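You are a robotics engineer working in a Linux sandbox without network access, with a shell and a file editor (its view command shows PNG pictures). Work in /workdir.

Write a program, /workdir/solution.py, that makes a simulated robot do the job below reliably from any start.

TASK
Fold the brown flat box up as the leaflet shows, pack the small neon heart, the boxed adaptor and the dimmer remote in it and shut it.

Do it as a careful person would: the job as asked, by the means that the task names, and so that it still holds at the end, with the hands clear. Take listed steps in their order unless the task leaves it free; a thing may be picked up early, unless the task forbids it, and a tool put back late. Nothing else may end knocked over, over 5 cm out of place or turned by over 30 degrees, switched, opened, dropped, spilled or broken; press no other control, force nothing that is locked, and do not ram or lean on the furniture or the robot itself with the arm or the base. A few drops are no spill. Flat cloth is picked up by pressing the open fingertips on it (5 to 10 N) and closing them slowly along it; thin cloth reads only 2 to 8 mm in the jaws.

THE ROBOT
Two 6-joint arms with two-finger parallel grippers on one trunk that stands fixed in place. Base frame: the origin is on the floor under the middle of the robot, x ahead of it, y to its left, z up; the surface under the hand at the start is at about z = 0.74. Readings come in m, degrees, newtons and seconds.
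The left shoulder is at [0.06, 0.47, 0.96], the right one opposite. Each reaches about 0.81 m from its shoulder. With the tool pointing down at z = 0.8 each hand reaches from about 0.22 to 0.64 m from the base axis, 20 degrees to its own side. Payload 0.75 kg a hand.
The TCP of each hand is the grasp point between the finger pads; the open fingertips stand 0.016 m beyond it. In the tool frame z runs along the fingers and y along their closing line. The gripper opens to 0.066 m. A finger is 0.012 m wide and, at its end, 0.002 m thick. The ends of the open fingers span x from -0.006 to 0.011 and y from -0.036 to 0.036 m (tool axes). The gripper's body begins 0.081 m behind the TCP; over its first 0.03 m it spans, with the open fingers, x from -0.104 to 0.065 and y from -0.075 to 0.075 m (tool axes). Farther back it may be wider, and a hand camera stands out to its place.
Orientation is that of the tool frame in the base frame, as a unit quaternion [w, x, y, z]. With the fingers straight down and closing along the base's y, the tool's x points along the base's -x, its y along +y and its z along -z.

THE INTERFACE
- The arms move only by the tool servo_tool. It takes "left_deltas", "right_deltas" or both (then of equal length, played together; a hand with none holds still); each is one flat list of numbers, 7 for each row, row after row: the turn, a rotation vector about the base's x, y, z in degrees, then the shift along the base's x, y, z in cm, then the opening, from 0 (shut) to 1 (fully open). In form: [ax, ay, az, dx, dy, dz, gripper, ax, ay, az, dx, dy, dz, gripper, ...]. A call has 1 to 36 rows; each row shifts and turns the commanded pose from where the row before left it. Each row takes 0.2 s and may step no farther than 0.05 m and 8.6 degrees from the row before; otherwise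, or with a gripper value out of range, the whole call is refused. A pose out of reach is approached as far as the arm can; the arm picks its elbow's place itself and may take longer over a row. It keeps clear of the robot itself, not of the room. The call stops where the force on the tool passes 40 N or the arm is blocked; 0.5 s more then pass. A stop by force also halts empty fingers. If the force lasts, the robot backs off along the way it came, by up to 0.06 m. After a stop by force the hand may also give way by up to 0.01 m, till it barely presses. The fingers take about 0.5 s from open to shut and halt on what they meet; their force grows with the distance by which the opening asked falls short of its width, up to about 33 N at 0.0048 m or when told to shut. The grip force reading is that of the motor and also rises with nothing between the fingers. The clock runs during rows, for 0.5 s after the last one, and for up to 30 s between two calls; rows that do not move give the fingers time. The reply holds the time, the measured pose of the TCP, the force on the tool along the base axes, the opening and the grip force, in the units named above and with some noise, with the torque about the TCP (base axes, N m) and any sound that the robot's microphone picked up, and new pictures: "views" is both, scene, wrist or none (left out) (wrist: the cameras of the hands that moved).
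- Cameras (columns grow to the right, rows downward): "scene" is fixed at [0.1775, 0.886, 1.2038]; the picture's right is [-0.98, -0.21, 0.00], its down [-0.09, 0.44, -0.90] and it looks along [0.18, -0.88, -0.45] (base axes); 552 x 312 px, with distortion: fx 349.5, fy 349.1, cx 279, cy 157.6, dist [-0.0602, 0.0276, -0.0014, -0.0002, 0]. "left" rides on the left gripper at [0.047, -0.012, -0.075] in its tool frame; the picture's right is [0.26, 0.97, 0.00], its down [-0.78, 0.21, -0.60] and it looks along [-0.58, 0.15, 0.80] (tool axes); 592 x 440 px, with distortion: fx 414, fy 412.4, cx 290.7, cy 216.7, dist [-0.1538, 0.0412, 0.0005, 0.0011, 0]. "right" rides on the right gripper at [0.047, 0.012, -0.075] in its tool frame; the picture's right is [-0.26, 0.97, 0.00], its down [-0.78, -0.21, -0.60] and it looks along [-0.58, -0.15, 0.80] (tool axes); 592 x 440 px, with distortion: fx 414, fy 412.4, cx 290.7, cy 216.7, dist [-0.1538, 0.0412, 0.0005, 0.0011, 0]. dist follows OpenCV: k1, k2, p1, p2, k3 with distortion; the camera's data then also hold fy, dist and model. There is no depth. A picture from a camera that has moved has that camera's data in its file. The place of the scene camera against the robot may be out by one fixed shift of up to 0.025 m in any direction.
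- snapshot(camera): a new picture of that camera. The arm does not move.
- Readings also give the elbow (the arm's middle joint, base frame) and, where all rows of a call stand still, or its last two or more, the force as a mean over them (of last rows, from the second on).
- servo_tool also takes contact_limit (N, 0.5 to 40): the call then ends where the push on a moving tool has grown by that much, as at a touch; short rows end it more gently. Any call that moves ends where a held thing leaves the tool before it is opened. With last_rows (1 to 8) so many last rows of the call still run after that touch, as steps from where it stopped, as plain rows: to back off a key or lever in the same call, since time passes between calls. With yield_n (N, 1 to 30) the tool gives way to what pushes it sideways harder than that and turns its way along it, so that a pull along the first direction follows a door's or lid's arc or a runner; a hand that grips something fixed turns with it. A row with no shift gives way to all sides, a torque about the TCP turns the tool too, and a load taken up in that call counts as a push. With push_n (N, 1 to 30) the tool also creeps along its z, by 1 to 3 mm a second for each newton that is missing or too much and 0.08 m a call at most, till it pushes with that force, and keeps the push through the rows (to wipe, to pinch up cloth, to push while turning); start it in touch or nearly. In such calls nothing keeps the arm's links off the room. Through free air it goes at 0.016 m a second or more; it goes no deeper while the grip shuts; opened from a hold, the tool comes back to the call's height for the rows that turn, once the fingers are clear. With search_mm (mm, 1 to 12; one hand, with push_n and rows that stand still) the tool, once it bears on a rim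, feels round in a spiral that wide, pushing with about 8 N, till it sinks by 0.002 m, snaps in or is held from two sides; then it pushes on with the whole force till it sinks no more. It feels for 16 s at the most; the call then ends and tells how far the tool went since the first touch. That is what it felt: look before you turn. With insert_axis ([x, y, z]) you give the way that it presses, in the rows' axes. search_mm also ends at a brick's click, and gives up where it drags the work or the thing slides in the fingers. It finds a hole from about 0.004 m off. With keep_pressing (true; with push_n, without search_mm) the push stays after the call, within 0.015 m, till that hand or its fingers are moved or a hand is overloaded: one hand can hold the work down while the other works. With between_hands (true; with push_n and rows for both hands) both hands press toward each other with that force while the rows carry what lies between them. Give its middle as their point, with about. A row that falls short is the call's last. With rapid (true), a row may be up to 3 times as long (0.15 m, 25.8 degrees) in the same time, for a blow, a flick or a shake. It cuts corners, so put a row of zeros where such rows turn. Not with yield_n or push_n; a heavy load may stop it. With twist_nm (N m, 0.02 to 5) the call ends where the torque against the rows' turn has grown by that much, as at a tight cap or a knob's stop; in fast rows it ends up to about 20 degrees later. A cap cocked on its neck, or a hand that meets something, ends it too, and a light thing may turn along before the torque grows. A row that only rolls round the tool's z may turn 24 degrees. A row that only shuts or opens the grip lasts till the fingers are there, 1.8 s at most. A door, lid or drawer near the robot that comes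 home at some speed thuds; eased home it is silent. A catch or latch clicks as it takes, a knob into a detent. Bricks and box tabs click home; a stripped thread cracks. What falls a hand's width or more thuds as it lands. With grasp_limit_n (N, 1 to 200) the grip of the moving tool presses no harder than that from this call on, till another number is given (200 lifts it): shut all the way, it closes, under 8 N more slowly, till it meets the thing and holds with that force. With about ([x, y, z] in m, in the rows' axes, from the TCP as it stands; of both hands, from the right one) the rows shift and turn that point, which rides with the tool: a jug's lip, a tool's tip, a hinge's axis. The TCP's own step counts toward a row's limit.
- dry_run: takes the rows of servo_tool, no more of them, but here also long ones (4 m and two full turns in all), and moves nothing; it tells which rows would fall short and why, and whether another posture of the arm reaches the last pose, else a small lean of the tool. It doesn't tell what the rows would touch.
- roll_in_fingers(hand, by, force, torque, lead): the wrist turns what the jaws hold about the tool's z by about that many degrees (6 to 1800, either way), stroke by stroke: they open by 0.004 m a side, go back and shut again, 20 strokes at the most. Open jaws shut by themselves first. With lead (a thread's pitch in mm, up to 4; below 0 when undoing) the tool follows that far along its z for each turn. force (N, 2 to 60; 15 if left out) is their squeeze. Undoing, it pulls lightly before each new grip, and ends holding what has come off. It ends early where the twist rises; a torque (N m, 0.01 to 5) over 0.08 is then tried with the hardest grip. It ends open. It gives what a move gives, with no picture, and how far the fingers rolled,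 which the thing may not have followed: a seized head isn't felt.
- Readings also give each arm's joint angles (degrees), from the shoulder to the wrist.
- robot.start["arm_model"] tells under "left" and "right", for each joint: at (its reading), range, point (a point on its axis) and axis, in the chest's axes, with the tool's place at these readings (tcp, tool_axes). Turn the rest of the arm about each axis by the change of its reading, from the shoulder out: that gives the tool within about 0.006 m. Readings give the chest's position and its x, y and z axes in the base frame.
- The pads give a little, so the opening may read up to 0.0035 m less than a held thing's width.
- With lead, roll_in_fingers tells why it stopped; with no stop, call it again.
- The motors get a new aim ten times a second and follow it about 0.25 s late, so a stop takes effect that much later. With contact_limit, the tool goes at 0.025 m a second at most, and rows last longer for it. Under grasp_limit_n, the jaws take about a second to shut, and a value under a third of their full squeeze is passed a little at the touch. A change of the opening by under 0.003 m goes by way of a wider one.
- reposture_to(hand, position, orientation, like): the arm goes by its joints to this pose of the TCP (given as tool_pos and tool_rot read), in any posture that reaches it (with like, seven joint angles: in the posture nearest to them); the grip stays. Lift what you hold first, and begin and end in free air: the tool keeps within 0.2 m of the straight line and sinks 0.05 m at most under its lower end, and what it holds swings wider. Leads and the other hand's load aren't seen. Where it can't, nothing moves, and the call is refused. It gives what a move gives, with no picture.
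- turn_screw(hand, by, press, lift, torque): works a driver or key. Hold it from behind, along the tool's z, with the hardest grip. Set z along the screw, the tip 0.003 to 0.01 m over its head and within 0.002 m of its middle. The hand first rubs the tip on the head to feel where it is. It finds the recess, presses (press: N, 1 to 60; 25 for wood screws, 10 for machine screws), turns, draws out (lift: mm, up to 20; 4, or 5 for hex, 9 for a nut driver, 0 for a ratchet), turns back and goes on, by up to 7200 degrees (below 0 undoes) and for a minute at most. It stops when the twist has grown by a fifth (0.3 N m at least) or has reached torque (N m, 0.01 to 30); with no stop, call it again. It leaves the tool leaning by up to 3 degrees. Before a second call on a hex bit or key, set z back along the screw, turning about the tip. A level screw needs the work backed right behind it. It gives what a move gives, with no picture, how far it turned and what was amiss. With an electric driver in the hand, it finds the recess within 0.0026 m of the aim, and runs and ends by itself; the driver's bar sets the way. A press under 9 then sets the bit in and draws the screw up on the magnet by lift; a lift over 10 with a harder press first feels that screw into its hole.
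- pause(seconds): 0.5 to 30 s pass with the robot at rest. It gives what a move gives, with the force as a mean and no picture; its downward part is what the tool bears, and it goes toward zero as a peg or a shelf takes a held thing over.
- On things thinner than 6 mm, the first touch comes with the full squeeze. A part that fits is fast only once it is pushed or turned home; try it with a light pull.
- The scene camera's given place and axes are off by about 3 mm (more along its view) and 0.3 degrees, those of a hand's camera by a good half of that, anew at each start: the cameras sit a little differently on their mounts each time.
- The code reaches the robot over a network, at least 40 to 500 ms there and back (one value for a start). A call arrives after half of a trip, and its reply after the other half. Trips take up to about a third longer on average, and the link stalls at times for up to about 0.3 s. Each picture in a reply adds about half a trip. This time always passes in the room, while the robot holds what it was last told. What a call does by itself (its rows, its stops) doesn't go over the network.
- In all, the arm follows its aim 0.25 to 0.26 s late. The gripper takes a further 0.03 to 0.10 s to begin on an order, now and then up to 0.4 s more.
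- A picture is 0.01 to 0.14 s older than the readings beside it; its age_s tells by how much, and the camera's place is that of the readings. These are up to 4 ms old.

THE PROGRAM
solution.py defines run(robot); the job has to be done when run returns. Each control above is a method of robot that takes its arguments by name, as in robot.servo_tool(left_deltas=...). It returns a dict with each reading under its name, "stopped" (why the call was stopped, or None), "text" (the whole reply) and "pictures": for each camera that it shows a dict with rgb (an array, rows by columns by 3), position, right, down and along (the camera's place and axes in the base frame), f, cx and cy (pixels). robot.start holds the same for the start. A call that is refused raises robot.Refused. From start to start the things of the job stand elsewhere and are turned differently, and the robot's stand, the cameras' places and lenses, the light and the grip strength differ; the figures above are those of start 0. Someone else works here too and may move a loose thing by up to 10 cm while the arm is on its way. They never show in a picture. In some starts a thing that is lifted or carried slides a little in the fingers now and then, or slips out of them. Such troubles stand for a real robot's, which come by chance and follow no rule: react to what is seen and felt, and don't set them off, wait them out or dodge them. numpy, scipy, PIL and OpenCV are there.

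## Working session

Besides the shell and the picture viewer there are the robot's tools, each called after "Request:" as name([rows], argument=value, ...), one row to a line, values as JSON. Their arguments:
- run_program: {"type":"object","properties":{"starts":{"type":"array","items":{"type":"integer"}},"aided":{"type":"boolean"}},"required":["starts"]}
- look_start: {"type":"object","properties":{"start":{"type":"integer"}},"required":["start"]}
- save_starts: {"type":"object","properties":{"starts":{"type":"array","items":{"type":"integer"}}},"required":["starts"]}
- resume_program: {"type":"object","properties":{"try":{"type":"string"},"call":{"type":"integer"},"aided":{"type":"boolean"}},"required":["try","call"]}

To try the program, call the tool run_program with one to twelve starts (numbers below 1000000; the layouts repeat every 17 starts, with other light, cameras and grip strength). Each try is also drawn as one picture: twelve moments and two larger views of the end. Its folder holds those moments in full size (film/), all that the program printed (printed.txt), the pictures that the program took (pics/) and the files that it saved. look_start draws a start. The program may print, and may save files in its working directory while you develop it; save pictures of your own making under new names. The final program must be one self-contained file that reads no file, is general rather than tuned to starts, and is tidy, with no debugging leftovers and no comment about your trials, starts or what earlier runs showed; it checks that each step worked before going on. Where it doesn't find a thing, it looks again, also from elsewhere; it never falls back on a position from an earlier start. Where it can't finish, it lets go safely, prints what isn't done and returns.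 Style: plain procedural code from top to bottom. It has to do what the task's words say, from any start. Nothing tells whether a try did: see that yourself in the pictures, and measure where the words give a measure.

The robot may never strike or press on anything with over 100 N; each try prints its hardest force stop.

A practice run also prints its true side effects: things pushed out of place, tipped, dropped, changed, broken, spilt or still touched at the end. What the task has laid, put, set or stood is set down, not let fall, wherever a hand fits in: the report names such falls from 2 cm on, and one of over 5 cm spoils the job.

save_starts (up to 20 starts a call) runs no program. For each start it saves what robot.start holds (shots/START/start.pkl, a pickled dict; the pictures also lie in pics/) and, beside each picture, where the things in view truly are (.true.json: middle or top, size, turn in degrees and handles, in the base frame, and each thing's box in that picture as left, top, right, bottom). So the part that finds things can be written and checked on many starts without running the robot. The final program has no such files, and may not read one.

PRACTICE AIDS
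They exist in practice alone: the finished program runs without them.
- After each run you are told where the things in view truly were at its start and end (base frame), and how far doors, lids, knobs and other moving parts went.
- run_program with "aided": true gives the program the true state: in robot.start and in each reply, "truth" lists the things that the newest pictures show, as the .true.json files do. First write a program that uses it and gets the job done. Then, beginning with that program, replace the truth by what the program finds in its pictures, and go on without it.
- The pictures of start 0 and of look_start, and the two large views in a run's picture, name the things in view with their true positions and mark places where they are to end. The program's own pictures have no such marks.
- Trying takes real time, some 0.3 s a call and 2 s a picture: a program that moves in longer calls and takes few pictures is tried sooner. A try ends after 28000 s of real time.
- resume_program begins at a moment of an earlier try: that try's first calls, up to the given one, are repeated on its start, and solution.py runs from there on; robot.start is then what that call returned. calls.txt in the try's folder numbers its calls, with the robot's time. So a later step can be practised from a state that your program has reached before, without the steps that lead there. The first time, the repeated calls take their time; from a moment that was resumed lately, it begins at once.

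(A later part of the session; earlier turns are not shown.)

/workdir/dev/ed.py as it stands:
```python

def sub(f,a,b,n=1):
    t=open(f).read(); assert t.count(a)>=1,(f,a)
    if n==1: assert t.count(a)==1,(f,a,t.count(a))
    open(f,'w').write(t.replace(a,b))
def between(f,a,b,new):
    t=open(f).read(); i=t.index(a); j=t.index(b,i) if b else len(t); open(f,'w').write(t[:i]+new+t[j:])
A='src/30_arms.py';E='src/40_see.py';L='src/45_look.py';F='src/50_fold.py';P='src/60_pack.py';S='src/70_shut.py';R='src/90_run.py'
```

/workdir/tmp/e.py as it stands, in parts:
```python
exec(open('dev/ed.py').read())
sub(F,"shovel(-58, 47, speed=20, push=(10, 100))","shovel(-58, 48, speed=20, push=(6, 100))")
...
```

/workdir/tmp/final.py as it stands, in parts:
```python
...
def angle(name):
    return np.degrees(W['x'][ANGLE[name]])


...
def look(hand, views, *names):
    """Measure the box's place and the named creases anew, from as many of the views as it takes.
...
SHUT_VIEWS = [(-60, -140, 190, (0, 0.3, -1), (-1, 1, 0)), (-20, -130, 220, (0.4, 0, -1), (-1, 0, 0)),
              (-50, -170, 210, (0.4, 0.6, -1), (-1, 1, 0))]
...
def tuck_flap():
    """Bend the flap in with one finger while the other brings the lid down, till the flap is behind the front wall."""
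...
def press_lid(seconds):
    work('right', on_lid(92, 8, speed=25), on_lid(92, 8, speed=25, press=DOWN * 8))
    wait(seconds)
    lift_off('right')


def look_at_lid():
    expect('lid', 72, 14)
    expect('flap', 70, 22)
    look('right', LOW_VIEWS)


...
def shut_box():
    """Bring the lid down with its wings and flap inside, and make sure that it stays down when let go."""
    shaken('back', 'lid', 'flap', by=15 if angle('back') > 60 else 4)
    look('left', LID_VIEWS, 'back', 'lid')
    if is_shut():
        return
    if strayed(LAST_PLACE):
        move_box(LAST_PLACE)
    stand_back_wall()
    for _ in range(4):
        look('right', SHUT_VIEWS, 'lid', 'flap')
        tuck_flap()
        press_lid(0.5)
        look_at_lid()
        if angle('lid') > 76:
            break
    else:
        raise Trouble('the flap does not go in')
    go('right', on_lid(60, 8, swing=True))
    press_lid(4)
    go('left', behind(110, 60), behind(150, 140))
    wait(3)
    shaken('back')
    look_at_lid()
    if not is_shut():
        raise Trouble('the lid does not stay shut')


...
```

```bash
cd /workdir; d=$(ls -d runs/092*); cat $d/log.txt | sed 's/side[+-]=89 //g; s/aptor.*//' | cut -c1-170 | head -40; grep ' l ' $d/moves.txt | sed -n '4,11p' | cut -c1-100
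```

```text
L463 t863 (0.353 0.068 -2) e(4 -4 -1) back=19/21 lid=31/29 be+=87/81 l266:1.00
L466 t868 (0.353 0.070 -2) e(4 -2 -1) top=89/83 inner=90/96 be+=87/81 r154:1.00
B473 c[ -0. 290.  60.] tilt 0 [0.35, 0.073, 0.741] back=21 be+=81 be-=84 lid=29 side-=90 wing+=88 wing-=87 heart[-36.  44.] 
B477 c[ -0. 245.  14.] tilt 0 [0.35, 0.073, 0.741] back=21 be+=81 be-=84 lid=29 side-=90 wing+=88 heart[-36.  44.] 
B481 c[  0. 120.  17.] tilt 0 [0.351, 0.072, 0.741] back=28 be+=82 be-=84 lid=54 side+=88 side-=90 wing+=88 wing-=87 heart[-35.  44.] 
B485 c[ -0. 103.  33.] tilt 0 [0.352, 0.07, 0.741] back=56 be+=87 be-=87 lid=35 wing+=88 wing-=87 heart[-32.  41.] 
B489 c[ 0. 80. 39.] tilt 0 [0.352, 0.07, 0.741] back=90 be+=90 be-=90 lid=35 wing-=87 heart[-32.  39.] 
T491 upright (0.353, 0.07, 0.742, -2.0, 0) back=90 be+=90 be-=90 flap=47 front=90 inner=97 lid=35 top=82 wing-=87
T495 behind (0.351, 0.072, 0.741, -2.0, 0) back=90 be+=90 be-=90 flap=47 front=90 inner=97 lid=53 top=82 wing-=87
B499 end tilt 0 [0.35, 0.069, 0.741] back=90 be+=90 be-=90 lid=52 wing+=88 wing-=87 heart[-34.  38.] 
#470 t882 l [ -0.2 288.9  59.8] e[-0.2 -0.4 -0.9] F[ 0.  2. -0.] w2.0 N0 
#474 t884 l [ -1.  243.7  12. ] e[-1.  -0.7 -2.7] F[-2.  1.  2.] w2.0 N0 
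#478 t887 l [  2.6 124.   11.1] e[ 2.6  4.7 -6.7] F[-3.  8.  4.] w1.6 N0 
#482 t888 l [  3.7 104.6  29.7] e[ 3.7  2.2 -4.1] F[-0.  3. -4.] w1.6 N0 
#486 t889 l [ 3.9 80.9 36.4] e[ 3.9  1.6 -3.3] F[-0.  6. -2.] w1.6 N0 
#492 t902 l [  2.8 272.1  88.8] e[ 2.8 -0.4  0.8] F[-0. -0. -2.] w65.9 N0 
#493 t907 l [-1.2 57.3 68.6] e[-1.2 -1.6 -3.9] F[-3.  5.  4.] w65.9 N0 
```

```bash
cd /workdir; python3 - <<'E'
exec(open('dev/ed.py').read())
sub(S,"""        look('right', SHUT_VIEWS, 'lid', 'flap')
        tuck_flap()
        press_lid(0.5)
        look_at_lid()
        if angle('lid') > 76:
            break
""","""        look('right', SHUT_VIEWS, 'lid', 'flap')
        if angle('lid') < 76:
            tuck_flap()
        press_lid(0.5)
        look_at_lid()
        if angle('lid') > 76:
            break
""")
E
python3 dev/final.py; cp solution.py tmp/final_093.py; rm -rf tmp/src_093; cp -r src tmp/src_093; diff tmp/final_085.py solution.py
```

```text
long lines []
1807 lines
1655c1655
< def behind(v, w=50, tilt=43, **options):
---
> def behind(v, w=50, tilt=43, gap=66, **options):
1657c1657,1667
<     return box_stop(0, v, w, (0, -sin(tilt), -cos(tilt)), (0, cos(tilt), -sin(tilt)), gap=66, side=33, **options)
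---
>     pointing, closing = (0, -sin(tilt), -cos(tilt)), (0, cos(tilt), -sin(tilt))
>     return box_stop(0, v, w, pointing, closing, gap=gap, side=gap / 2, **options)
> 
> 
> def bend_back_wall():
>     """Bend the back wall up by itself with closed fingertips, so that it keeps ahead of the lid afterwards.
>     Where the lid comes first, its wings land on the back ears."""
>     path = [behind(v, w, 50, 2, speed=60) for v, w in ((290, 60), (245, 14), (120, 17), (103, 33))]
>     work('left', *path, behind(80, 39, 50, 2, speed=30, press=along(0, -1, 0) * 3))
>     wait(7)
>     go('left', *path[::-1], behind(290, 60, 58))
1668a1679,1680
>     if angle('back') < angle('lid') + 20:
>         bend_back_wall()
1713c1725
<     return angle('back') > 80 and angle('lid') > 84
---
>     return angle('back') > 80 and angle('back') + angle('lid') > 174
1727c1739,1740
<         tuck_flap()
---
>         if angle('lid') < 76:
>             tuck_flap()
```

Request:
run_program(starts=[112,113,114,115,116,117,118,119,120,121,122,123])

```text
start 112: the program ran to its end; ended at 990 s after 483 calls; force stops 0; side effects: none; picture: runs/093_start112/film.png
truly, at the start (base frame, m): brown flat box middle [0.373, 0.114, 0.741], turned -7.0 degrees; small neon heart middle [0.565, -0.19, 0.749], turned 134.0 degrees; brown flat box inside top [0.373, 0.116, 0.743], turned -7.0 degrees; boxed adaptor middle [0.468, -0.15, 0.752], turned -102.0 degrees; dimmer remote middle [0.302, -0.223, 0.748], turned -89.0 degrees; brown flat box front wall middle [0.36, 0.006, 0.741], turned to -0.0 degrees (shut 90.0, open 0.0); brown flat box left side middle [0.25, 0.129, 0.741], turned to -0.0 degrees (shut 90.0, open 0.0); brown flat box wall top middle [0.356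, -0.023, 0.741], turned to -0.0 degrees (shut 90.0, open 0.0); brown flat box left front ear middle [0.238, 0.022, 0.741], turned to -0.0 degrees (shut 90.0, open 0.0); brown flat box back wall middle [0.386, 0.221, 0.741], turned to -0.0 degrees (shut 90.0, open 0.0); brown flat box inner wall middle [0.352, -0.052, 0.741], turned to -0.0 degrees (shut 90.0, open 0.0); brown flat box right side middle [0.495, 0.099, 0.741], turned to 0.0 degrees (shut 90.0, open 0.0); brown flat box left back ear middle [0.263, 0.235, 0.741], turned to 0.0 degrees (shut 90.0, open 0.0); brown flat box right front ear middle [0.482, -0.008, 0.741], turned to -0.0 degrees (shut 90.0, open 0.0); brown flat box right back ear middle [0.508, 0.206, 0.741], turned to 0.0 degrees (shut 90.0, open 0.0); brown flat box lid middle [0.398, 0.324, 0.741], turned to 0.0 degrees (shut 90.0, open 0.0)
truly, at the end (base frame, m): brown flat box middle [0.339, 0.058, 0.741], turned -1.0 degrees; small neon heart middle [0.31, 0.099, 0.752], turned -89.0 degrees; boxed adaptor middle [0.381, 0.064, 0.755], turned -92.0 degrees; green light bar middle [0.345, -0.405, 0.749], turned -90.0 degrees; blue light bar middle [0.3, -0.405, 0.749], turned -90.0 degrees; pink light bar middle [0.39, -0.405, 0.749], turned -90.0 degrees; brown flat box wall top middle [0.338, -0.02, 0.795], turned to 89.7 degrees (shut 90.0, open 0.0); brown flat box front wall middle [0.337, -0.024, 0.768], turned to 89.5 degrees (shut 90.0, open 0.0); brown flat box inner wall middle [0.338, -0.016, 0.768], turned to 89.6 degrees (shut 90.0, open 0.0); brown flat box lid flap middle [0.338, -0.012, 0.771], turned to 87.0 degrees (shut 90.0, open 0.0); brown flat box right front ear middle [0.405, -0.021, 0.768], turned to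 89.6 degrees (shut 90.0, open 0.0); slotted deck middle [0.576, -0.352, 0.773], turned -83.0 degrees; brown flat box back wall middle [0.341, 0.141, 0.768], turned to 87.6 degrees (shut 90.0, open 0.0); brown flat box left back ear middle [0.274, 0.138, 0.768], turned to 89.5 degrees (shut 90.0, open 0.0); deck rest middle [0.576, -0.351, 0.75], turned -83.0 degrees; brown flat box right back ear middle [0.408, 0.135, 0.768], turned to 89.5 degrees (shut 90.0, open 0.0)
truly, parts that move: brown flat box front wall turns from 90 (shut) to 0 (open) degrees: -0 at the start, -1.8 to 91.5 on the way, 89.5 at the end; brown flat box left side turns from 90 (shut) to 0 (open) degrees: -0 at the start, -0 to 141.9 on the way, 90.1 at the end; brown flat box wall top turns from 90 (shut) to 0 (open) degrees: -0 at the start, -0.4 to 97.3 on the way, 89.7 at the end; brown flat box left front ear turns from 90 (shut) to 0 (open) degrees: -0 at the start, -11.9 to 148.9 on the way, 89.6 at the end; brown flat box back wall turns from 90 (shut) to 0 (open) degrees: -0 at the start, -1.7 to 90.5 on the way, 87.6 at the end; brown flat box inner wall turns from 90 (shut) to 0 (open) degrees: -0 at the start, -0 to 109.8 on the way, 89.6 at the end; brown flat box right side turns from 90 (shut) to 0 (open) degrees: 0 at the start, 0 to 139.5 on the way, 89.3 at the end; brown flat box left back ear turns from 90 (shut) to 0 (open) degrees: 0 at the start, -12.1 to 149.2 on the way, 89.5 at the end
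Once more, because the front wall does not stay bent
The box is folded, packed and shut.

start 113: the program ran to its end; ended at 1100 s after 518 calls; force stops 2, the hardest at 40 N; side effects: none; picture: runs/093_start113/film.png
truly, at the start (base frame, m): brown flat box middle [0.265, 0.179, 0.741], turned -3.0 degrees; small neon heart middle [0.427, -0.029, 0.749], turned -77.0 degrees; brown flat box inside top [0.265, 0.181, 0.743], turned -3.0 degrees; boxed adaptor middle [0.576, 0.004, 0.752], turned 60.0 degrees; dimmer remote middle [0.322, -0.125, 0.748], turned 158.0 degrees; brown flat box inner wall middle [0.256, 0.012, 0.741], turned to -0.0 degrees (shut 90.0, open 0.0); brown flat box wall top middle [0.258, 0.041, 0.741], turned to -0.0 degrees (shut 90.0, open 0.0); brown flat box right front ear middle [0.382, 0.065, 0.741], turned to -0.0 degrees (shut 90.0, open 0.0); brown flat box front wall middle [0.259, 0.071, 0.741], turned to -0.0 degrees (shut 90.0, open 0.0); brown flat box right side middle [0.388, 0.173, 0.741], turned to 0.0 degrees (shut 90.0, open 0.0); brown flat box back wall middle [0.271, 0.288, 0.741], turned to -0.0 degrees (shut 90.0, open 0.0); slotted deck middle [0.425, -0.3, 0.773], turned -90.0 degrees; brown flat box right back ear middle [0.394, 0.28, 0.741], turned to 0.0 degrees (shut 90.0, open 0.0); pink light bar middle [0.29, -0.305, 0.749], turned -90.0 degrees; deck rest middle [0.425, -0.3, 0.75], turned -90.0 degrees; green light bar middle [0.245, -0.305, 0.749], turned -90.0 degrees
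truly, at the end (base frame, m): brown flat box middle [0.355, 0.061, 0.741], turned 0.0 degrees; small neon heart middle [0.326, 0.101, 0.752], turned -89.0 degrees; boxed adaptor middle [0.396, 0.068, 0.755], turned 88.0 degrees; slotted deck middle [0.425, -0.3, 0.773], turned -90.0 degrees; pink light bar middle [0.29, -0.305, 0.749], turned -90.0 degrees; deck rest middle [0.425, -0.3, 0.75], turned -90.0 degrees; green light bar middle [0.245, -0.305, 0.749], turned -90.0 degrees; brown flat box wall top middle [0.355, -0.017, 0.794], turned to 91.7 degrees (shut 90.0, open 0.0); brown flat box front wall middle [0.355, -0.021, 0.768], turned to 89.5 degrees (shut 90.0, open 0.0); brown flat box inner wall middle [0.355, -0.014, 0.768], turned to 88.5 degrees (shut 90.0, open 0.0); brown flat box lid flap middle [0.355, -0.01, 0.768], turned to 86.5 degrees (shut 90.0, open 0.0); brown flat box right front ear middle [0.422, -0.017, 0.768], turned to 89.6 degrees (shut 90.0, open 0.0); leaflet middle [0.642, 0.346, 0.873], turned -86.0 degrees; brown flat box back wall middle [0.355, 0.143, 0.768], turned to 89.1 degrees (shut 90.0, open 0.0); brown flat box left back ear middle [0.288, 0.14, 0.768], turned to 89.6 degrees (shut 90.0, open 0.0); brown flat box right back ear middle [0.423, 0.14, 0.768], turned to 89.5 degrees (shut 90.0, open 0.0)
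truly, parts that move: brown flat box inner wall turns from 90 (shut) to 0 (open) degrees: -0 at the start, -0 to 111.1 on the way, 88.5 at the end; brown flat box wall top turns from 90 (shut) to 0 (open) degrees: -0 at the start, -0.1 to 97.6 on the way, 91.7 at the end; brown flat box right front ear turns from 90 (shut) to 0 (open) degrees: -0 at the start, -11.8 to 149.2 on the way, 89.6 at the end; brown flat box front wall turns from 90 (shut) to 0 (open) degrees: -0 at the start, -2.1 to 90.8 on the way, 89.5 at the end; brown flat box right side turns from 90 (shut) to 0 (open) degrees: 0 at the start, 0 to 141.8 on the way, 89.4 at the end; brown flat box back wall turns from 90 (shut) to 0 (open) degrees: -0 at the start, -1.7 to 90.5 on the way, 89.1 at the end; brown flat box right back ear turns from 90 (shut) to 0 (open) degrees: 0 at the start, -12 to 150.4 on the way, 89.5 at the end; brown flat box right lid wing turns from 90 (shut) to 0 (open) degrees: 0 at the start, -0.6 to 151.9 on the way, 90.3 at the end
Once more, because the left hand was stopped (stopped in row 5 (left hand): the force on the tool passed its limit at 40 N (the readings are from after the stop); the commanded pose is now the measured one)
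Once more, because the left hand was stopped (stopped in row 5 (left hand): the force on the tool passed its limit at 40 N (the readings are from after the stop); the commanded pose is now the measured one)
The box is folded, packed and shut.

start 114: the program ran to its end; ended at 984 s after 484 calls; force stops 0; side effects: none; picture: runs/093_start114/film.png
truly, at the start (base frame, m): brown flat box middle [0.386, 0.145, 0.741], turned 23.0 degrees; small neon heart middle [0.584, -0.079, 0.749], turned 102.0 degrees; brown flat box inside top [0.385, 0.147, 0.743], turned 23.0 degrees; boxed adaptor middle [0.425, -0.162, 0.752], turned -47.0 degrees; dimmer remote middle [0.263, -0.098, 0.748], turned 23.0 degrees; pink light bar middle [0.34, -0.355, 0.749], turned -90.0 degrees; brown flat box inner wall middle [0.452, -0.009, 0.741], turned to -0.0 degrees (shut 90.0, open 0.0); slotted deck middle [0.475, -0.35, 0.773], turned -90.0 degrees; brown flat box left front ear middle [0.316, -0.002, 0.741], turned to -0.0 degrees (shut 90.0, open 0.0); green light bar middle [0.295, -0.355, 0.749], turned -90.0 degrees; deck rest middle [0.475, -0.35, 0.75], turned -90.0 degrees; brown flat box wall top middle [0.441, 0.018, 0.741], turned to -0.0 degrees (shut 90.0, open 0.0); brown flat box left side middle [0.273, 0.096, 0.741], turned to 0.0 degrees (shut 90.0, open 0.0); brown flat box back wall middle [0.343, 0.245, 0.741], turned to -0.0 degrees (shut 90.0, open 0.0); blue light bar middle [0.25, -0.355, 0.749], turned -90.0 degrees; brown flat box left back ear middle [0.23, 0.195, 0.741], turned to 0.0 degrees (shut 90.0, open 0.0)
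truly, at the end (base frame, m): brown flat box middle [0.354, 0.059, 0.741], turned -1.0 degrees; small neon heart middle [0.327, 0.099, 0.752], turned 88.0 degrees; boxed adaptor middle [0.395, 0.063, 0.755], turned 88.0 degrees; pink light bar middle [0.34, -0.355, 0.749], turned -90.0 degrees; green light bar middle [0.295, -0.355, 0.749], turned -90.0 degrees; blue light bar middle [0.25, -0.355, 0.749], turned -90.0 degrees; slotted deck middle [0.475, -0.35, 0.773], turned -90.0 degrees; deck rest middle [0.475, -0.35, 0.75], turned -90.0 degrees; brown flat box wall top middle [0.352, -0.02, 0.794], turned to 90.7 degrees (shut 90.0, open 0.0); brown flat box front wall middle [0.352, -0.023, 0.768], turned to 89.5 degrees (shut 90.0, open 0.0); brown flat box inner wall middle [0.352, -0.016, 0.768], turned to 88.6 degrees (shut 90.0, open 0.0); brown flat box lid flap middle [0.353, -0.011, 0.772], turned to 87.1 degrees (shut 90.0, open 0.0); brown flat box right front ear middle [0.42, -0.021, 0.768], turned to 89.6 degrees (shut 90.0, open 0.0); thumb nut middle [0.26, -0.485, 0.747], turned 90.0 degrees; brown flat box back wall middle [0.356, 0.142, 0.768], turned to 87.6 degrees (shut 90.0, open 0.0); brown flat box left back ear middle [0.289, 0.139, 0.768], turned to 89.5 degrees (shut 90.0, open 0.0)
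truly, parts that move: brown flat box inner wall turns from 90 (shut) to 0 (open) degrees: -0 at the start, -0 to 109.4 on the way, 88.6 at the end; brown flat box left front ear turns from 90 (shut) to 0 (open) degrees: -0 at the start, -15.1 to 149.4 on the way, 89.6 at the end; brown flat box wall top turns from 90 (shut) to 0 (open) degrees: -0 at the start, -0.1 to 98.5 on the way, 90.7 at the end; brown flat box left side turns from 90 (shut) to 0 (open) degrees: 0 at the start, 0 to 143.4 on the way, 90.3 at the end; brown flat box back wall turns from 90 (shut) to 0 (open) degrees: -0 at the start, -1.6 to 90.5 on the way, 87.6 at the end; brown flat box left back ear turns from 90 (shut) to 0 (open) degrees: 0 at the start, -15.4 to 149.1 on the way, 89.5 at the end; brown flat box front wall turns from 90 (shut) to 0 (open) degrees: -0 at the start, -1.5 to 90.6 on the way, 89.5 at the end; brown flat box right side turns from 90 (shut) to 0 (open) degrees: 0 at the start, 0 to 140.7 on the way, 89.4 at the end
The box is folded, packed and shut.

start 115: the program ran to its end; ended at 1051 s after 480 calls; force stops 0; side effects: none; picture: runs/093_start115/film.png
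truly, at the start (base frame, m): brown flat box middle [0.342, 0.163, 0.741], turned 30.0 degrees; small neon heart middle [0.461, -0.099, 0.749], turned 152.0 degrees; brown flat box inside top [0.341, 0.165, 0.743], turned 30.0 degrees; boxed adaptor middle [0.319, -0.18, 0.752], turned 162.0 degrees; dimmer remote middle [0.351, -0.082, 0.748], turned 113.0 degrees; brown flat box left side middle [0.236, 0.101, 0.741], turned to 0.0 degrees (shut 90.0, open 0.0); brown flat box front wall middle [0.397, 0.07, 0.741], turned to -0.0 degrees (shut 90.0, open 0.0); brown flat box back wall middle [0.288, 0.257, 0.741], turned to -0.0 degrees (shut 90.0, open 0.0); brown flat box wall top middle [0.412, 0.044, 0.741], turned to -0.0 degrees (shut 90.0, open 0.0); brown flat box left front ear middle [0.29, 0.008, 0.741], turned to -0.0 degrees (shut 90.0, open 0.0); brown flat box left back ear middle [0.182, 0.194, 0.741], turned to 0.0 degrees (shut 90.0, open 0.0); brown flat box right side middle [0.449, 0.225, 0.741], turned to 0.0 degrees (shut 90.0, open 0.0); brown flat box inner wall middle [0.427, 0.019, 0.741], turned to -0.0 degrees (shut 90.0, open 0.0); brown flat box right front ear middle [0.503, 0.133, 0.741], turned to -0.0 degrees (shut 90.0, open 0.0); brown flat box right back ear middle [0.394, 0.318, 0.741], turned to 0.0 degrees (shut 90.0, open 0.0); brown flat box lid middle [0.236, 0.346, 0.741], turned to 0.0 degrees (shut 90.0, open 0.0)
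truly, at the end (base frame, m): brown flat box middle [0.342, 0.065, 0.741], turned 0.0 degrees; boxed adaptor middle [0.38, 0.062, 0.755], turned 90.0 degrees; pink light bar middle [0.34, -0.355, 0.749], turned -90.0 degrees; green light bar middle [0.295, -0.355, 0.749], turned -90.0 degrees; blue light bar middle [0.25, -0.355, 0.749], turned -90.0 degrees; slotted deck middle [0.475, -0.35, 0.773], turned -90.0 degrees; deck rest middle [0.475, -0.35, 0.75], turned -90.0 degrees; brown flat box wall top middle [0.342, -0.014, 0.794], turned to 91.7 degrees (shut 90.0, open 0.0); brown flat box lid flap middle [0.342, -0.005, 0.775], turned to 88.2 degrees (shut 90.0, open 0.0); brown flat box inner wall middle [0.342, -0.01, 0.768], turned to 87.5 degrees (shut 90.0, open 0.0); brown flat box right front ear middle [0.409, -0.014, 0.768], turned to 89.6 degrees (shut 90.0, open 0.0); brown flat box back wall middle [0.342, 0.148, 0.768], turned to 87.5 degrees (shut 90.0, open 0.0); thumb nut middle [0.26, -0.485, 0.747], turned 90.0 degrees; brown flat box left back ear middle [0.275, 0.143, 0.768], turned to 89.5 degrees (shut 90.0, open 0.0); brown flat box right back ear middle [0.409, 0.143, 0.768], turned to 89.5 degrees (shut 90.0, open 0.0); brown flat box lid middle [0.342, 0.072, 0.796], turned to 91.4 degrees (shut 90.0, open 0.0)
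truly, parts that move: brown flat box left side turns from 90 (shut) to 0 (open) degrees: 0 at the start, 0 to 144.1 on the way, 90.1 at the end; brown flat box front wall turns from 90 (shut) to 0 (open) degrees: -0 at the start, -2.6 to 91.2 on the way, 89.5 at the end; brown flat box back wall turns from 90 (shut) to 0 (open) degrees: -0 at the start, -1.7 to 90.5 on the way, 87.5 at the end; brown flat box wall top turns from 90 (shut) to 0 (open) degrees: -0 at the start, -0.1 to 97.7 on the way, 91.7 at the end; brown flat box left front ear turns from 90 (shut) to 0 (open) degrees: -0 at the start, -17.5 to 149 on the way, 89.6 at the end; brown flat box left back ear turns from 90 (shut) to 0 (open) degrees: 0 at the start, -17.7 to 148.9 on the way, 89.5 at the end; brown flat box right side turns from 90 (shut) to 0 (open) degrees: 0 at the start, 0 to 141.9 on the way, 89.6 at the end; brown flat box inner wall turns from 90 (shut) to 0 (open) degrees: -0 at the start, -0 to 109.6 on the way, 87.5 at the end
The box is folded, packed and shut.

start 116: the program ran to its end; ended at 903 s after 463 calls; force stops 0; side effects: none; picture: runs/093_start116/film.png
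truly, at the start (base frame, m): brown flat box middle [0.373, 0.08, 0.741], turned -9.0 degrees; small neon heart middle [0.521, -0.21, 0.749], turned 4.0 degrees; brown flat box inside top [0.374, 0.082, 0.743], turned -9.0 degrees; boxed adaptor middle [0.314, -0.298, 0.752], turned -71.0 degrees; dimmer remote middle [0.295, -0.203, 0.748], turned -31.0 degrees; slotted deck middle [0.475, -0.45, 0.773], turned -90.0 degrees; brown flat box left side middle [0.252, 0.099, 0.741], turned to 0.0 degrees (shut 90.0, open 0.0); deck rest middle [0.475, -0.45, 0.75], turned -90.0 degrees; pink light bar middle [0.34, -0.455, 0.749], turned -90.0 degrees; brown flat box left front ear middle [0.235, -0.007, 0.741], turned to -0.0 degrees (shut 90.0, open 0.0); brown flat box left back ear middle [0.268, 0.205, 0.741], turned to 0.0 degrees (shut 90.0, open 0.0); green light bar middle [0.295, -0.455, 0.749], turned -90.0 degrees; brown flat box inner wall middle [0.348, -0.086, 0.741], turned to -0.0 degrees (shut 90.0, open 0.0); brown flat box front wall middle [0.357, -0.027, 0.741], turned to -0.0 degrees (shut 90.0, open 0.0); brown flat box back wall middle [0.39, 0.187, 0.741], turned to -0.0 degrees (shut 90.0, open 0.0); brown flat box wall top middle [0.352, -0.057, 0.741], turned to -0.0 degrees (shut 90.0, open 0.0)
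truly, at the end (base frame, m): brown flat box middle [0.35, 0.059, 0.741], turned 1.0 degrees; boxed adaptor middle [0.391, 0.061, 0.755], turned -90.0 degrees; brown flat box wall top middle [0.351, -0.02, 0.794], turned to 92.5 degrees (shut 90.0, open 0.0); brown flat box front wall middle [0.351, -0.023, 0.768], turned to 89.5 degrees (shut 90.0, open 0.0); pink light bar middle [0.34, -0.455, 0.749], turned -90.0 degrees; brown flat box inner wall middle [0.351, -0.016, 0.768], turned to 86.8 degrees (shut 90.0, open 0.0); brown flat box lid flap middle [0.351, -0.011, 0.771], turned to 86.7 degrees (shut 90.0, open 0.0); green light bar middle [0.295, -0.455, 0.749], turned -90.0 degrees; brown flat box right front ear middle [0.419, -0.019, 0.768], turned to 89.6 degrees (shut 90.0, open 0.0); blue light bar middle [0.25, -0.455, 0.749], turned -90.0 degrees; slotted deck middle [0.475, -0.45, 0.773], turned -90.0 degrees; deck rest middle [0.475, -0.45, 0.75], turned -90.0 degrees; brown flat box back wall middle [0.349, 0.142, 0.768], turned to 87.6 degrees (shut 90.0, open 0.0); brown flat box left back ear middle [0.282, 0.136, 0.768], turned to 89.5 degrees (shut 90.0, open 0.0); brown flat box right back ear middle [0.417, 0.138, 0.768], turned to 89.5 degrees (shut 90.0, open 0.0); brown flat box lid middle [0.35, 0.066, 0.794], turned to 93.0 degrees (shut 90.0, open 0.0)
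truly, parts that move: brown flat box left side turns from 90 (shut) to 0 (open) degrees: 0 at the start, 0 to 142.1 on the way, 89.9 at the end; brown flat box left front ear turns from 90 (shut) to 0 (open) degrees: -0 at the start, -12.5 to 148.8 on the way, 89.6 at the end; brown flat box left back ear turns from 90 (shut) to 0 (open) degrees: 0 at the start, -12.7 to 148.7 on the way, 89.5 at the end; brown flat box inner wall turns from 90 (shut) to 0 (open) degrees: -0 at the start, -0 to 109.4 on the way, 86.8 at the end; brown flat box front wall turns from 90 (shut) to 0 (open) degrees: -0 at the start, -1.7 to 91.1 on the way, 89.5 at the end; brown flat box back wall turns from 90 (shut) to 0 (open) degrees: -0 at the start, -1.6 to 90.5 on the way, 87.6 at the end; brown flat box wall top turns from 90 (shut) to 0 (open) degrees: -0 at the start, -0.3 to 97.8 on the way, 92.5 at the end; brown flat box lid turns from 90 (shut) to 0 (open) degrees: 0 at the start, -3.9 to 93 on the way, 93 at the end
The box is folded, packed and shut.

start 117: the program ran to its end; ended at 1023 s after 486 calls; force stops 0; side effects: none; picture: runs/093_start117/film.png
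truly, at the start (base frame, m): brown flat box middle [0.35, 0.262, 0.741], turned -14.0 degrees; small neon heart middle [0.524, -0.05, 0.749], turned 124.0 degrees; brown flat box inside top [0.351, 0.263, 0.743], turned -14.0 degrees; boxed adaptor middle [0.392, -0.11, 0.752], turned -176.0 degrees; dimmer remote middle [0.316, -0.011, 0.748], turned -84.0 degrees; brown flat box right back ear middle [0.495, 0.337, 0.741], turned to 0.0 degrees (shut 90.0, open 0.0); brown flat box back wall middle [0.376, 0.367, 0.741], turned to -0.0 degrees (shut 90.0, open 0.0); brown flat box right side middle [0.47, 0.232, 0.741], turned to 0.0 degrees (shut 90.0, open 0.0); leaflet middle [0.662, 0.246, 0.873], turned -81.0 degrees; brown flat box right lid wing middle [0.51, 0.443, 0.741], turned to 0.0 degrees (shut 90.0, open 0.0); brown flat box lid middle [0.4, 0.467, 0.741], turned to 0.0 degrees (shut 90.0, open 0.0); brown flat box right front ear middle [0.444, 0.128, 0.741], turned to -0.0 degrees (shut 90.0, open 0.0); brown flat box left back ear middle [0.256, 0.395, 0.741], turned to 0.0 degrees (shut 90.0, open 0.0); brown flat box front wall middle [0.325, 0.156, 0.741], turned to -0.0 degrees (shut 90.0, open 0.0); brown flat box left side middle [0.231, 0.291, 0.741], turned to 0.0 degrees (shut 90.0, open 0.0); brown flat box lid flap middle [0.424, 0.562, 0.741], turned to 0.0 degrees (shut 90.0, open 0.0)
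truly, at the end (base frame, m): brown flat box middle [0.348, 0.062, 0.741], turned 3.0 degrees; small neon heart middle [0.321, 0.1, 0.752], turned 93.0 degrees; boxed adaptor middle [0.39, 0.067, 0.755], turned -87.0 degrees; slotted deck middle [0.425, -0.3, 0.773], turned -90.0 degrees; pink light bar middle [0.29, -0.305, 0.749], turned -90.0 degrees; deck rest middle [0.425, -0.3, 0.75], turned -90.0 degrees; brown flat box wall top middle [0.352, -0.016, 0.794], turned to 90.9 degrees (shut 90.0, open 0.0); brown flat box front wall middle [0.352, -0.02, 0.768], turned to 89.5 degrees (shut 90.0, open 0.0); brown flat box inner wall middle [0.351, -0.012, 0.768], turned to 88.4 degrees (shut 90.0, open 0.0); brown flat box lid flap middle [0.351, -0.008, 0.769], turned to 86.1 degrees (shut 90.0, open 0.0); brown flat box right front ear middle [0.419, -0.013, 0.768], turned to 89.6 degrees (shut 90.0, open 0.0); brown flat box back wall middle [0.343, 0.145, 0.768], turned to 87.7 degrees (shut 90.0, open 0.0); brown flat box left back ear middle [0.277, 0.137, 0.768], turned to 89.5 degrees (shut 90.0, open 0.0); brown flat box right back ear middle [0.411, 0.144, 0.768], turned to 89.5 degrees (shut 90.0, open 0.0); brown flat box lid middle [0.347, 0.069, 0.793], turned to 93.7 degrees (shut 90.0, open 0.0); brown flat box left side middle [0.251, 0.057, 0.768], turned to 90.1 degrees (shut 90.0, open 0.0)
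truly, parts that move: brown flat box right back ear turns from 90 (shut) to 0 (open) degrees: 0 at the start, -9.3 to 150.5 on the way, 89.5 at the end; brown flat box back wall turns from 90 (shut) to 0 (open) degrees: -0 at the start, -1.7 to 90.5 on the way, 87.7 at the end; brown flat box right side turns from 90 (shut) to 0 (open) degrees: 0 at the start, 0 to 140.6 on the way, 89.7 at the end; brown flat box right lid wing turns from 90 (shut) to 0 (open) degrees: 0 at the start, 0 to 148.9 on the way, 88.4 at the end; brown flat box lid turns from 90 (shut) to 0 (open) degrees: 0 at the start, -4.6 to 93.8 on the way, 93.7 at the end; brown flat box right front ear turns from 90 (shut) to 0 (open) degrees: -0 at the start, -9.1 to 147 on the way, 89.6 at the end; brown flat box left back ear turns from 90 (shut) to 0 (open) degrees: 0 at the start, -13.3 to 148.1 on the way, 89.5 at the end; brown flat box front wall turns from 90 (shut) to 0 (open) degrees: -0 at the start, -2.1 to 91.3 on the way, 89.5 at the end
The box is folded, packed and shut.

start 118: the program ran to its end; ended at 965 s after 473 calls; force stops 0; side effects: none; picture: runs/093_start118/film.png
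truly, at the start (base frame, m): brown flat box middle [0.352, 0.135, 0.741], turned -5.0 degrees; small neon heart middle [0.608, -0.166, 0.749], turned 160.0 degrees; brown flat box inside top [0.353, 0.136, 0.743], turned -5.0 degrees; boxed adaptor middle [0.422, -0.121, 0.752], turned 12.0 degrees; dimmer remote middle [0.319, -0.109, 0.748], turned -68.0 degrees; brown flat box back wall middle [0.362, 0.243, 0.741], turned to -0.0 degrees (shut 90.0, open 0.0); brown flat box right back ear middle [0.485, 0.231, 0.741], turned to 0.0 degrees (shut 90.0, open 0.0); brown flat box left back ear middle [0.24, 0.253, 0.741], turned to 0.0 degrees (shut 90.0, open 0.0); brown flat box right side middle [0.475, 0.124, 0.741], turned to 0.0 degrees (shut 90.0, open 0.0); brown flat box lid middle [0.371, 0.345, 0.741], turned to 0.0 degrees (shut 90.0, open 0.0); brown flat box left side middle [0.23, 0.146, 0.741], turned to 0.0 degrees (shut 90.0, open 0.0); brown flat box inner wall middle [0.337, -0.032, 0.741], turned to -0.0 degrees (shut 90.0, open 0.0); brown flat box front wall middle [0.343, 0.027, 0.741], turned to -0.0 degrees (shut 90.0, open 0.0); brown flat box right lid wing middle [0.484, 0.338, 0.741], turned to 0.0 degrees (shut 90.0, open 0.0); brown flat box wall top middle [0.34, -0.003, 0.741], turned to -0.0 degrees (shut 90.0, open 0.0); brown flat box left lid wing middle [0.26, 0.359, 0.741], turned to 0.0 degrees (shut 90.0, open 0.0)
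truly, at the end (base frame, m): brown flat box middle [0.349, 0.081, 0.741], turned 0.0 degrees; boxed adaptor middle [0.387, 0.085, 0.755], turned 90.0 degrees; slotted deck middle [0.512, -0.303, 0.773], turned -104.0 degrees; pink light bar middle [0.29, -0.405, 0.749], turned -90.0 degrees; deck rest middle [0.515, -0.298, 0.75], turned -102.0 degrees; brown flat box wall top middle [0.35, 0.003, 0.794], turned to 93.1 degrees (shut 90.0, open 0.0); brown flat box front wall middle [0.35, 0.0, 0.768], turned to 89.5 degrees (shut 90.0, open 0.0); brown flat box back wall middle [0.349, 0.164, 0.768], turned to 87.6 degrees (shut 90.0, open 0.0); brown flat box inner wall middle [0.35, 0.006, 0.768], turned to 87.3 degrees (shut 90.0, open 0.0); brown flat box lid flap middle [0.35, 0.011, 0.772], turned to 86.0 degrees (shut 90.0, open 0.0); brown flat box left back ear middle [0.281, 0.159, 0.768], turned to 89.5 degrees (shut 90.0, open 0.0); brown flat box right front ear middle [0.417, 0.003, 0.768], turned to 89.6 degrees (shut 90.0, open 0.0); brown flat box right back ear middle [0.416, 0.16, 0.768], turned to 89.5 degrees (shut 90.0, open 0.0); brown flat box lid middle [0.349, 0.089, 0.794], turned to 92.6 degrees (shut 90.0, open 0.0); brown flat box left lid wing middle [0.257, 0.085, 0.774], turned to 88.0 degrees (shut 90.0, open 0.0); brown flat box left side middle [0.253, 0.081, 0.768], turned to 89.6 degrees (shut 90.0, open 0.0)
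truly, parts that move: brown flat box back wall turns from 90 (shut) to 0 (open) degrees: -0 at the start, -1.7 to 90.5 on the way, 87.6 at the end; brown flat box right back ear turns from 90 (shut) to 0 (open) degrees: 0 at the start, -10.5 to 148.3 on the way, 89.5 at the end; brown flat box left back ear turns from 90 (shut) to 0 (open) degrees: 0 at the start, -14.3 to 149.1 on the way, 89.5 at the end; brown flat box right side turns from 90 (shut) to 0 (open) degrees: 0 at the start, 0 to 141.1 on the way, 89.6 at the end; brown flat box lid turns from 90 (shut) to 0 (open) degrees: 0 at the start, -8 to 92.6 on the way, 92.6 at the end; brown flat box left side turns from 90 (shut) to 0 (open) degrees: 0 at the start, 0 to 142.9 on the way, 89.6 at the end; brown flat box inner wall turns from 90 (shut) to 0 (open) degrees: -0 at the start, -0 to 109.5 on the way, 87.3 at the end; brown flat box front wall turns from 90 (shut) to 0 (open) degrees: -0 at the start, -2.7 to 90.6 on the way, 89.5 at the end
The box is folded, packed and shut.

start 119: the program ran to its end; ended at 966 s after 468 calls; force stops 0; side effects: none; picture: runs/093_start119/film.png
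truly, at the start (base frame, m): brown flat box middle [0.301, 0.098, 0.741], turned -6.0 degrees; small neon heart middle [0.487, -0.179, 0.749], turned 52.0 degrees; brown flat box inside top [0.301, 0.1, 0.743], turned -6.0 degrees; boxed adaptor middle [0.354, -0.214, 0.752], turned -86.0 degrees; dimmer remote middle [0.282, -0.181, 0.748], turned -111.0 degrees; brown flat box right side middle [0.423, 0.085, 0.741], turned to 0.0 degrees (shut 90.0, open 0.0); brown flat box right back ear middle [0.435, 0.191, 0.741], turned to 0.0 degrees (shut 90.0, open 0.0); brown flat box back wall middle [0.313, 0.206, 0.741], turned to -0.0 degrees (shut 90.0, open 0.0); brown flat box right front ear middle [0.411, -0.022, 0.741], turned to -0.0 degrees (shut 90.0, open 0.0); brown flat box right lid wing middle [0.437, 0.299, 0.741], turned to 0.0 degrees (shut 90.0, open 0.0); brown flat box inner wall middle [0.282, -0.068, 0.741], turned to -0.0 degrees (shut 90.0, open 0.0); leaflet middle [0.65, 0.144, 0.873], turned -94.0 degrees; brown flat box front wall middle [0.288, -0.009, 0.741], turned to -0.0 degrees (shut 90.0, open 0.0); brown flat box lid middle [0.324, 0.308, 0.741], turned to 0.0 degrees (shut 90.0, open 0.0); slotted deck middle [0.425, -0.4, 0.773], turned -90.0 degrees; brown flat box wall top middle [0.285, -0.039, 0.741], turned to -0.0 degrees (shut 90.0, open 0.0)
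truly, at the end (base frame, m): brown flat box middle [0.35, 0.07, 0.741], turned 0.0 degrees; small neon heart middle [0.319, 0.109, 0.752], turned 90.0 degrees; boxed adaptor middle [0.392, 0.079, 0.755], turned -90.0 degrees; slotted deck middle [0.425, -0.4, 0.773], turned -90.0 degrees; pink light bar middle [0.29, -0.405, 0.749], turned -90.0 degrees; deck rest middle [0.425, -0.4, 0.75], turned -90.0 degrees; green light bar middle [0.245, -0.405, 0.749], turned -90.0 degrees; brown flat box wall top middle [0.35, -0.008, 0.795], turned to 89.6 degrees (shut 90.0, open 0.0); blue light bar middle [0.2, -0.405, 0.749], turned -90.0 degrees; brown flat box inner wall middle [0.35, -0.005, 0.768], turned to 89.6 degrees (shut 90.0, open 0.0); brown flat box lid flap middle [0.35, 0.0, 0.772], turned to 87.1 degrees (shut 90.0, open 0.0); brown flat box right front ear middle [0.418, -0.008, 0.768], turned to 89.6 degrees (shut 90.0, open 0.0); brown flat box back wall middle [0.35, 0.153, 0.768], turned to 87.6 degrees (shut 90.0, open 0.0); brown flat box left back ear middle [0.282, 0.148, 0.768], turned to 89.5 degrees (shut 90.0, open 0.0); brown flat box right back ear middle [0.417, 0.149, 0.768], turned to 89.5 degrees (shut 90.0, open 0.0); brown flat box lid middle [0.35, 0.077, 0.794], turned to 92.6 degrees (shut 90.0, open 0.0)
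truly, parts that move: brown flat box right side turns from 90 (shut) to 0 (open) degrees: 0 at the start, 0 to 139.9 on the way, 89.3 at the end; brown flat box right back ear turns from 90 (shut) to 0 (open) degrees: 0 at the start, -8 to 150 on the way, 89.5 at the end; brown flat box back wall turns from 90 (shut) to 0 (open) degrees: -0 at the start, -1.7 to 90.5 on the way, 87.6 at the end; brown flat box right front ear turns from 90 (shut) to 0 (open) degrees: -0 at the start, -7.8 to 148.4 on the way, 89.6 at the end; brown flat box right lid wing turns from 90 (shut) to 0 (open) degrees: 0 at the start, -0.7 to 148.3 on the way, 88 at the end; brown flat box inner wall turns from 90 (shut) to 0 (open) degrees: -0 at the start, -0 to 108.6 on the way, 89.6 at the end; brown flat box front wall turns from 90 (shut) to 0 (open) degrees: -0 at the start, -2 to 91.1 on the way, 89.5 at the end; brown flat box lid turns from 90 (shut) to 0 (open) degrees: 0 at the start, -4.7 to 92.6 on the way, 92.6 at the end
The box is folded, packed and shut.

start 120: the program ran to its end; ended at 967 s after 495 calls; force stops 1, the hardest at 40 N; side effects: none; picture: runs/093_start120/film.png
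truly, at the start (base frame, m): brown flat box middle [0.327, 0.14, 0.741], turned -3.0 degrees; small neon heart middle [0.603, -0.098, 0.749], turned -126.0 degrees; brown flat box inside top [0.327, 0.142, 0.743], turned -3.0 degrees; boxed adaptor middle [0.449, -0.095, 0.752], turned -95.0 degrees; dimmer remote middle [0.349, -0.185, 0.748], turned 143.0 degrees; brown flat box back wall middle [0.332, 0.248, 0.741], turned to -0.0 degrees (shut 90.0, open 0.0); brown flat box right side middle [0.45, 0.134, 0.741], turned to 0.0 degrees (shut 90.0, open 0.0); brown flat box right back ear middle [0.455, 0.241, 0.741], turned to 0.0 degrees (shut 90.0, open 0.0); brown flat box front wall middle [0.321, 0.032, 0.741], turned to -0.0 degrees (shut 90.0, open 0.0); brown flat box lid middle [0.338, 0.351, 0.741], turned to 0.0 degrees (shut 90.0, open 0.0); brown flat box right front ear middle [0.444, 0.026, 0.741], turned to -0.0 degrees (shut 90.0, open 0.0); brown flat box left side middle [0.204, 0.147, 0.741], turned to -0.0 degrees (shut 90.0, open 0.0); brown flat box left back ear middle [0.209, 0.254, 0.741], turned to 0.0 degrees (shut 90.0, open 0.0); brown flat box right lid wing middle [0.45, 0.349, 0.741], turned to 0.0 degrees (shut 90.0, open 0.0); brown flat box wall top middle [0.319, 0.002, 0.741], turned to -0.0 degrees (shut 90.0, open 0.0); brown flat box inner wall middle [0.318, -0.027, 0.741], turned to -0.0 degrees (shut 90.0, open 0.0)
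truly, at the end (base frame, m): pink light bar middle [0.34, -0.355, 0.749], turned -90.0 degrees; green light bar middle [0.295, -0.355, 0.749], turned -90.0 degrees; blue light bar middle [0.25, -0.355, 0.749], turned -90.0 degrees; slotted deck middle [0.475, -0.35, 0.773], turned -90.0 degrees; deck rest middle [0.475, -0.35, 0.75], turned -90.0 degrees; brown flat box wall top middle [0.346, -0.002, 0.794], turned to 91.5 degrees (shut 90.0, open 0.0); brown flat box back wall middle [0.347, 0.16, 0.768], turned to 87.5 degrees (shut 90.0, open 0.0); thumb nut middle [0.26, -0.485, 0.747], turned 90.0 degrees; brown flat box left back ear middle [0.279, 0.156, 0.768], turned to 89.4 degrees (shut 90.0, open 0.0); brown flat box lid middle [0.346, 0.084, 0.796], turned to 91.2 degrees (shut 90.0, open 0.0); leaflet middle [0.683, 0.296, 0.873], turned -94.0 degrees; brown flat box left lid wing middle [0.254, 0.081, 0.776], turned to 88.1 degrees (shut 90.0, open 0.0); brown flat box left side middle [0.25, 0.077, 0.768], turned to 89.4 degrees (shut 90.0, open 0.0); brown flat box right lid wing middle [0.439, 0.08, 0.776], turned to 88.6 degrees (shut 90.0, open 0.0); brown flat box right side middle [0.443, 0.076, 0.768], turned to 89.4 degrees (shut 90.0, open 0.0)
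truly, parts that move: brown flat box back wall turns from 90 (shut) to 0 (open) degrees: -0 at the start, -1.5 to 90.5 on the way, 87.5 at the end; brown flat box right side turns from 90 (shut) to 0 (open) degrees: 0 at the start, 0 to 140.8 on the way, 89.4 at the end; brown flat box right back ear turns from 90 (shut) to 0 (open) degrees: 0 at the start, -9.8 to 149 on the way, 89.4 at the end; brown flat box front wall turns from 90 (shut) to 0 (open) degrees: -0 at the start, -1.4 to 90.5 on the way, 89.5 at the end; brown flat box lid turns from 90 (shut) to 0 (open) degrees: 0 at the start, -3.9 to 91.2 on the way, 91.2 at the end; brown flat box right front ear turns from 90 (shut) to 0 (open) degrees: -0 at the start, -9.6 to 148.6 on the way, 89.6 at the end; brown flat box left side turns from 90 (shut) to 0 (open) degrees: -0 at the start, -0 to 142.5 on the way, 89.4 at the end; brown flat box left back ear turns from 90 (shut) to 0 (open) degrees: 0 at the start, -13.6 to 149.4 on the way, 89.4 at the end
Once more, because the left hand was stopped (stopped in row 3 (left hand): the force on the tool passed its limit at 40 N (the readings are from after the stop); the commanded pose is now the measured one)
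Once more, because the lid does not stay shut
The box is folded, packed and shut.

start 121: the program ran to its end; ended at 931 s after 477 calls; force stops 1, the hardest at 41 N; side effects: none; picture: runs/093_start121/film.png
truly, at the start (base frame, m): brown flat box middle [0.364, 0.197, 0.741], turned -3.0 degrees; small neon heart middle [0.527, -0.152, 0.749], turned 12.0 degrees; brown flat box inside top [0.364, 0.198, 0.743], turned -3.0 degrees; boxed adaptor middle [0.331, -0.116, 0.752], turned -41.0 degrees; dimmer remote middle [0.365, -0.249, 0.748], turned -12.0 degrees; brown flat box front wall middle [0.358, 0.089, 0.741], turned to -0.0 degrees (shut 90.0, open 0.0); brown flat box wall top middle [0.356, 0.059, 0.741], turned to -0.0 degrees (shut 90.0, open 0.0); brown flat box right side middle [0.487, 0.19, 0.741], turned to 0.0 degrees (shut 90.0, open 0.0); brown flat box right front ear middle [0.481, 0.083, 0.741], turned to -0.0 degrees (shut 90.0, open 0.0); brown flat box inner wall middle [0.354, 0.029, 0.741], turned to -0.0 degrees (shut 90.0, open 0.0); brown flat box back wall middle [0.37, 0.305, 0.741], turned to -0.0 degrees (shut 90.0, open 0.0); brown flat box left side middle [0.241, 0.204, 0.741], turned to 0.0 degrees (shut 90.0, open 0.0); brown flat box left front ear middle [0.235, 0.096, 0.741], turned to -0.0 degrees (shut 90.0, open 0.0); brown flat box right back ear middle [0.492, 0.297, 0.741], turned to 0.0 degrees (shut 90.0, open 0.0); pink light bar middle [0.34, -0.355, 0.749], turned -90.0 degrees; green light bar middle [0.295, -0.355, 0.749], turned -90.0 degrees
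truly, at the end (base frame, m): brown flat box middle [0.349, 0.06, 0.741], turned 0.0 degrees; small neon heart middle [0.32, 0.099, 0.752], turned 91.0 degrees; boxed adaptor middle [0.388, 0.062, 0.755], turned -91.0 degrees; pink light bar middle [0.34, -0.355, 0.749], turned -90.0 degrees; green light bar middle [0.295, -0.355, 0.749], turned -90.0 degrees; blue light bar middle [0.25, -0.355, 0.749], turned -90.0 degrees; brown flat box wall top middle [0.348, -0.019, 0.795], turned to 90.0 degrees (shut 90.0, open 0.0); slotted deck middle [0.492, -0.379, 0.773], turned -85.0 degrees; deck rest middle [0.492, -0.379, 0.75], turned -85.0 degrees; brown flat box front wall middle [0.348, -0.022, 0.768], turned to 89.5 degrees (shut 90.0, open 0.0); brown flat box inner wall middle [0.348, -0.015, 0.768], turned to 89.3 degrees (shut 90.0, open 0.0); brown flat box lid flap middle [0.348, -0.01, 0.772], turned to 87.1 degrees (shut 90.0, open 0.0); brown flat box right front ear middle [0.416, -0.019, 0.768], turned to 89.6 degrees (shut 90.0, open 0.0); thumb nut middle [0.26, -0.485, 0.747], turned 90.0 degrees; brown flat box back wall middle [0.349, 0.142, 0.768], turned to 87.6 degrees (shut 90.0, open 0.0); brown flat box left back ear middle [0.282, 0.139, 0.768], turned to 89.4 degrees (shut 90.0, open 0.0)
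truly, parts that move: brown flat box front wall turns from 90 (shut) to 0 (open) degrees: -0 at the start, -2.4 to 91.3 on the way, 89.5 at the end; brown flat box wall top turns from 90 (shut) to 0 (open) degrees: -0 at the start, -0.1 to 98.1 on the way, 90 at the end; brown flat box right side turns from 90 (shut) to 0 (open) degrees: 0 at the start, 0 to 140.5 on the way, 89.3 at the end; brown flat box right front ear turns from 90 (shut) to 0 (open) degrees: -0 at the start, -9 to 148.6 on the way, 89.6 at the end; brown flat box inner wall turns from 90 (shut) to 0 (open) degrees: -0 at the start, -0 to 109.7 on the way, 89.3 at the end; brown flat box back wall turns from 90 (shut) to 0 (open) degrees: -0 at the start, -1.7 to 90.5 on the way, 87.6 at the end; brown flat box left side turns from 90 (shut) to 0 (open) degrees: 0 at the start, 0 to 141.9 on the way, 89.3 at the end; brown flat box left front ear turns from 90 (shut) to 0 (open) degrees: -0 at the start, -12 to 148.9 on the way, 89.6 at the end
Once more, because the left hand was stopped (stopped in row 1 (left hand): the force on the tool passed its limit at 41 N (the readings are from after the stop); the commanded pose is now the measured one)
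The box is folded, packed and shut.

start 122: the program ran to its end; ended at 933 s after 455 calls; force stops 0; side effects: none; picture: runs/093_start122/film.png
truly, at the start (base frame, m): brown flat box middle [0.364, 0.103, 0.741], turned 31.0 degrees; small neon heart middle [0.592, -0.263, 0.749], turned -46.0 degrees; brown flat box inside top [0.363, 0.105, 0.743], turned 31.0 degrees; boxed adaptor middle [0.431, -0.272, 0.752], turned 109.0 degrees; dimmer remote middle [0.315, -0.225, 0.748], turned -43.0 degrees; brown flat box left side middle [0.258, 0.041, 0.741], turned to 0.0 degrees (shut 90.0, open 0.0); brown flat box front wall middle [0.419, 0.01, 0.741], turned to -0.0 degrees (shut 90.0, open 0.0); brown flat box back wall middle [0.308, 0.197, 0.741], turned to -0.0 degrees (shut 90.0, open 0.0); brown flat box wall top middle [0.434, -0.015, 0.741], turned to -0.0 degrees (shut 90.0, open 0.0); brown flat box left front ear middle [0.313, -0.052, 0.741], turned to -0.0 degrees (shut 90.0, open 0.0); brown flat box left back ear middle [0.203, 0.133, 0.741], turned to 0.0 degrees (shut 90.0, open 0.0); brown flat box right side middle [0.47, 0.166, 0.741], turned to 0.0 degrees (shut 90.0, open 0.0); brown flat box inner wall middle [0.449, -0.041, 0.741], turned to -0.0 degrees (shut 90.0, open 0.0); pink light bar middle [0.34, -0.455, 0.749], turned -90.0 degrees; slotted deck middle [0.475, -0.45, 0.773], turned -90.0 degrees; brown flat box right front ear middle [0.524, 0.074, 0.741], turned to -0.0 degrees (shut 90.0, open 0.0)
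truly, at the end (base frame, m): brown flat box middle [0.353, 0.066, 0.741], turned 2.0 degrees; small neon heart middle [0.32, 0.105, 0.752], turned 93.0 degrees; boxed adaptor middle [0.394, 0.072, 0.755], turned 92.0 degrees; brown flat box wall top middle [0.356, -0.012, 0.794], turned to 94.3 degrees (shut 90.0, open 0.0); pink light bar middle [0.34, -0.455, 0.749], turned -90.0 degrees; green light bar middle [0.295, -0.455, 0.749], turned -90.0 degrees; brown flat box front wall middle [0.356, -0.016, 0.768], turned to 89.5 degrees (shut 90.0, open 0.0); brown flat box inner wall middle [0.356, -0.009, 0.768], turned to 85.0 degrees (shut 90.0, open 0.0); blue light bar middle [0.25, -0.455, 0.749], turned -90.0 degrees; brown flat box lid flap middle [0.355, -0.004, 0.766], turned to 85.1 degrees (shut 90.0, open 0.0); slotted deck middle [0.475, -0.45, 0.773], turned -90.0 degrees; brown flat box right front ear middle [0.423, -0.01, 0.768], turned to 89.6 degrees (shut 90.0, open 0.0); brown flat box back wall middle [0.35, 0.149, 0.768], turned to 87.7 degrees (shut 90.0, open 0.0); brown flat box left back ear middle [0.283, 0.142, 0.768], turned to 89.5 degrees (shut 90.0, open 0.0); brown flat box right back ear middle [0.418, 0.147, 0.768], turned to 89.5 degrees (shut 90.0, open 0.0); brown flat box lid middle [0.353, 0.073, 0.791], turned to 94.7 degrees (shut 90.0, open 0.0)
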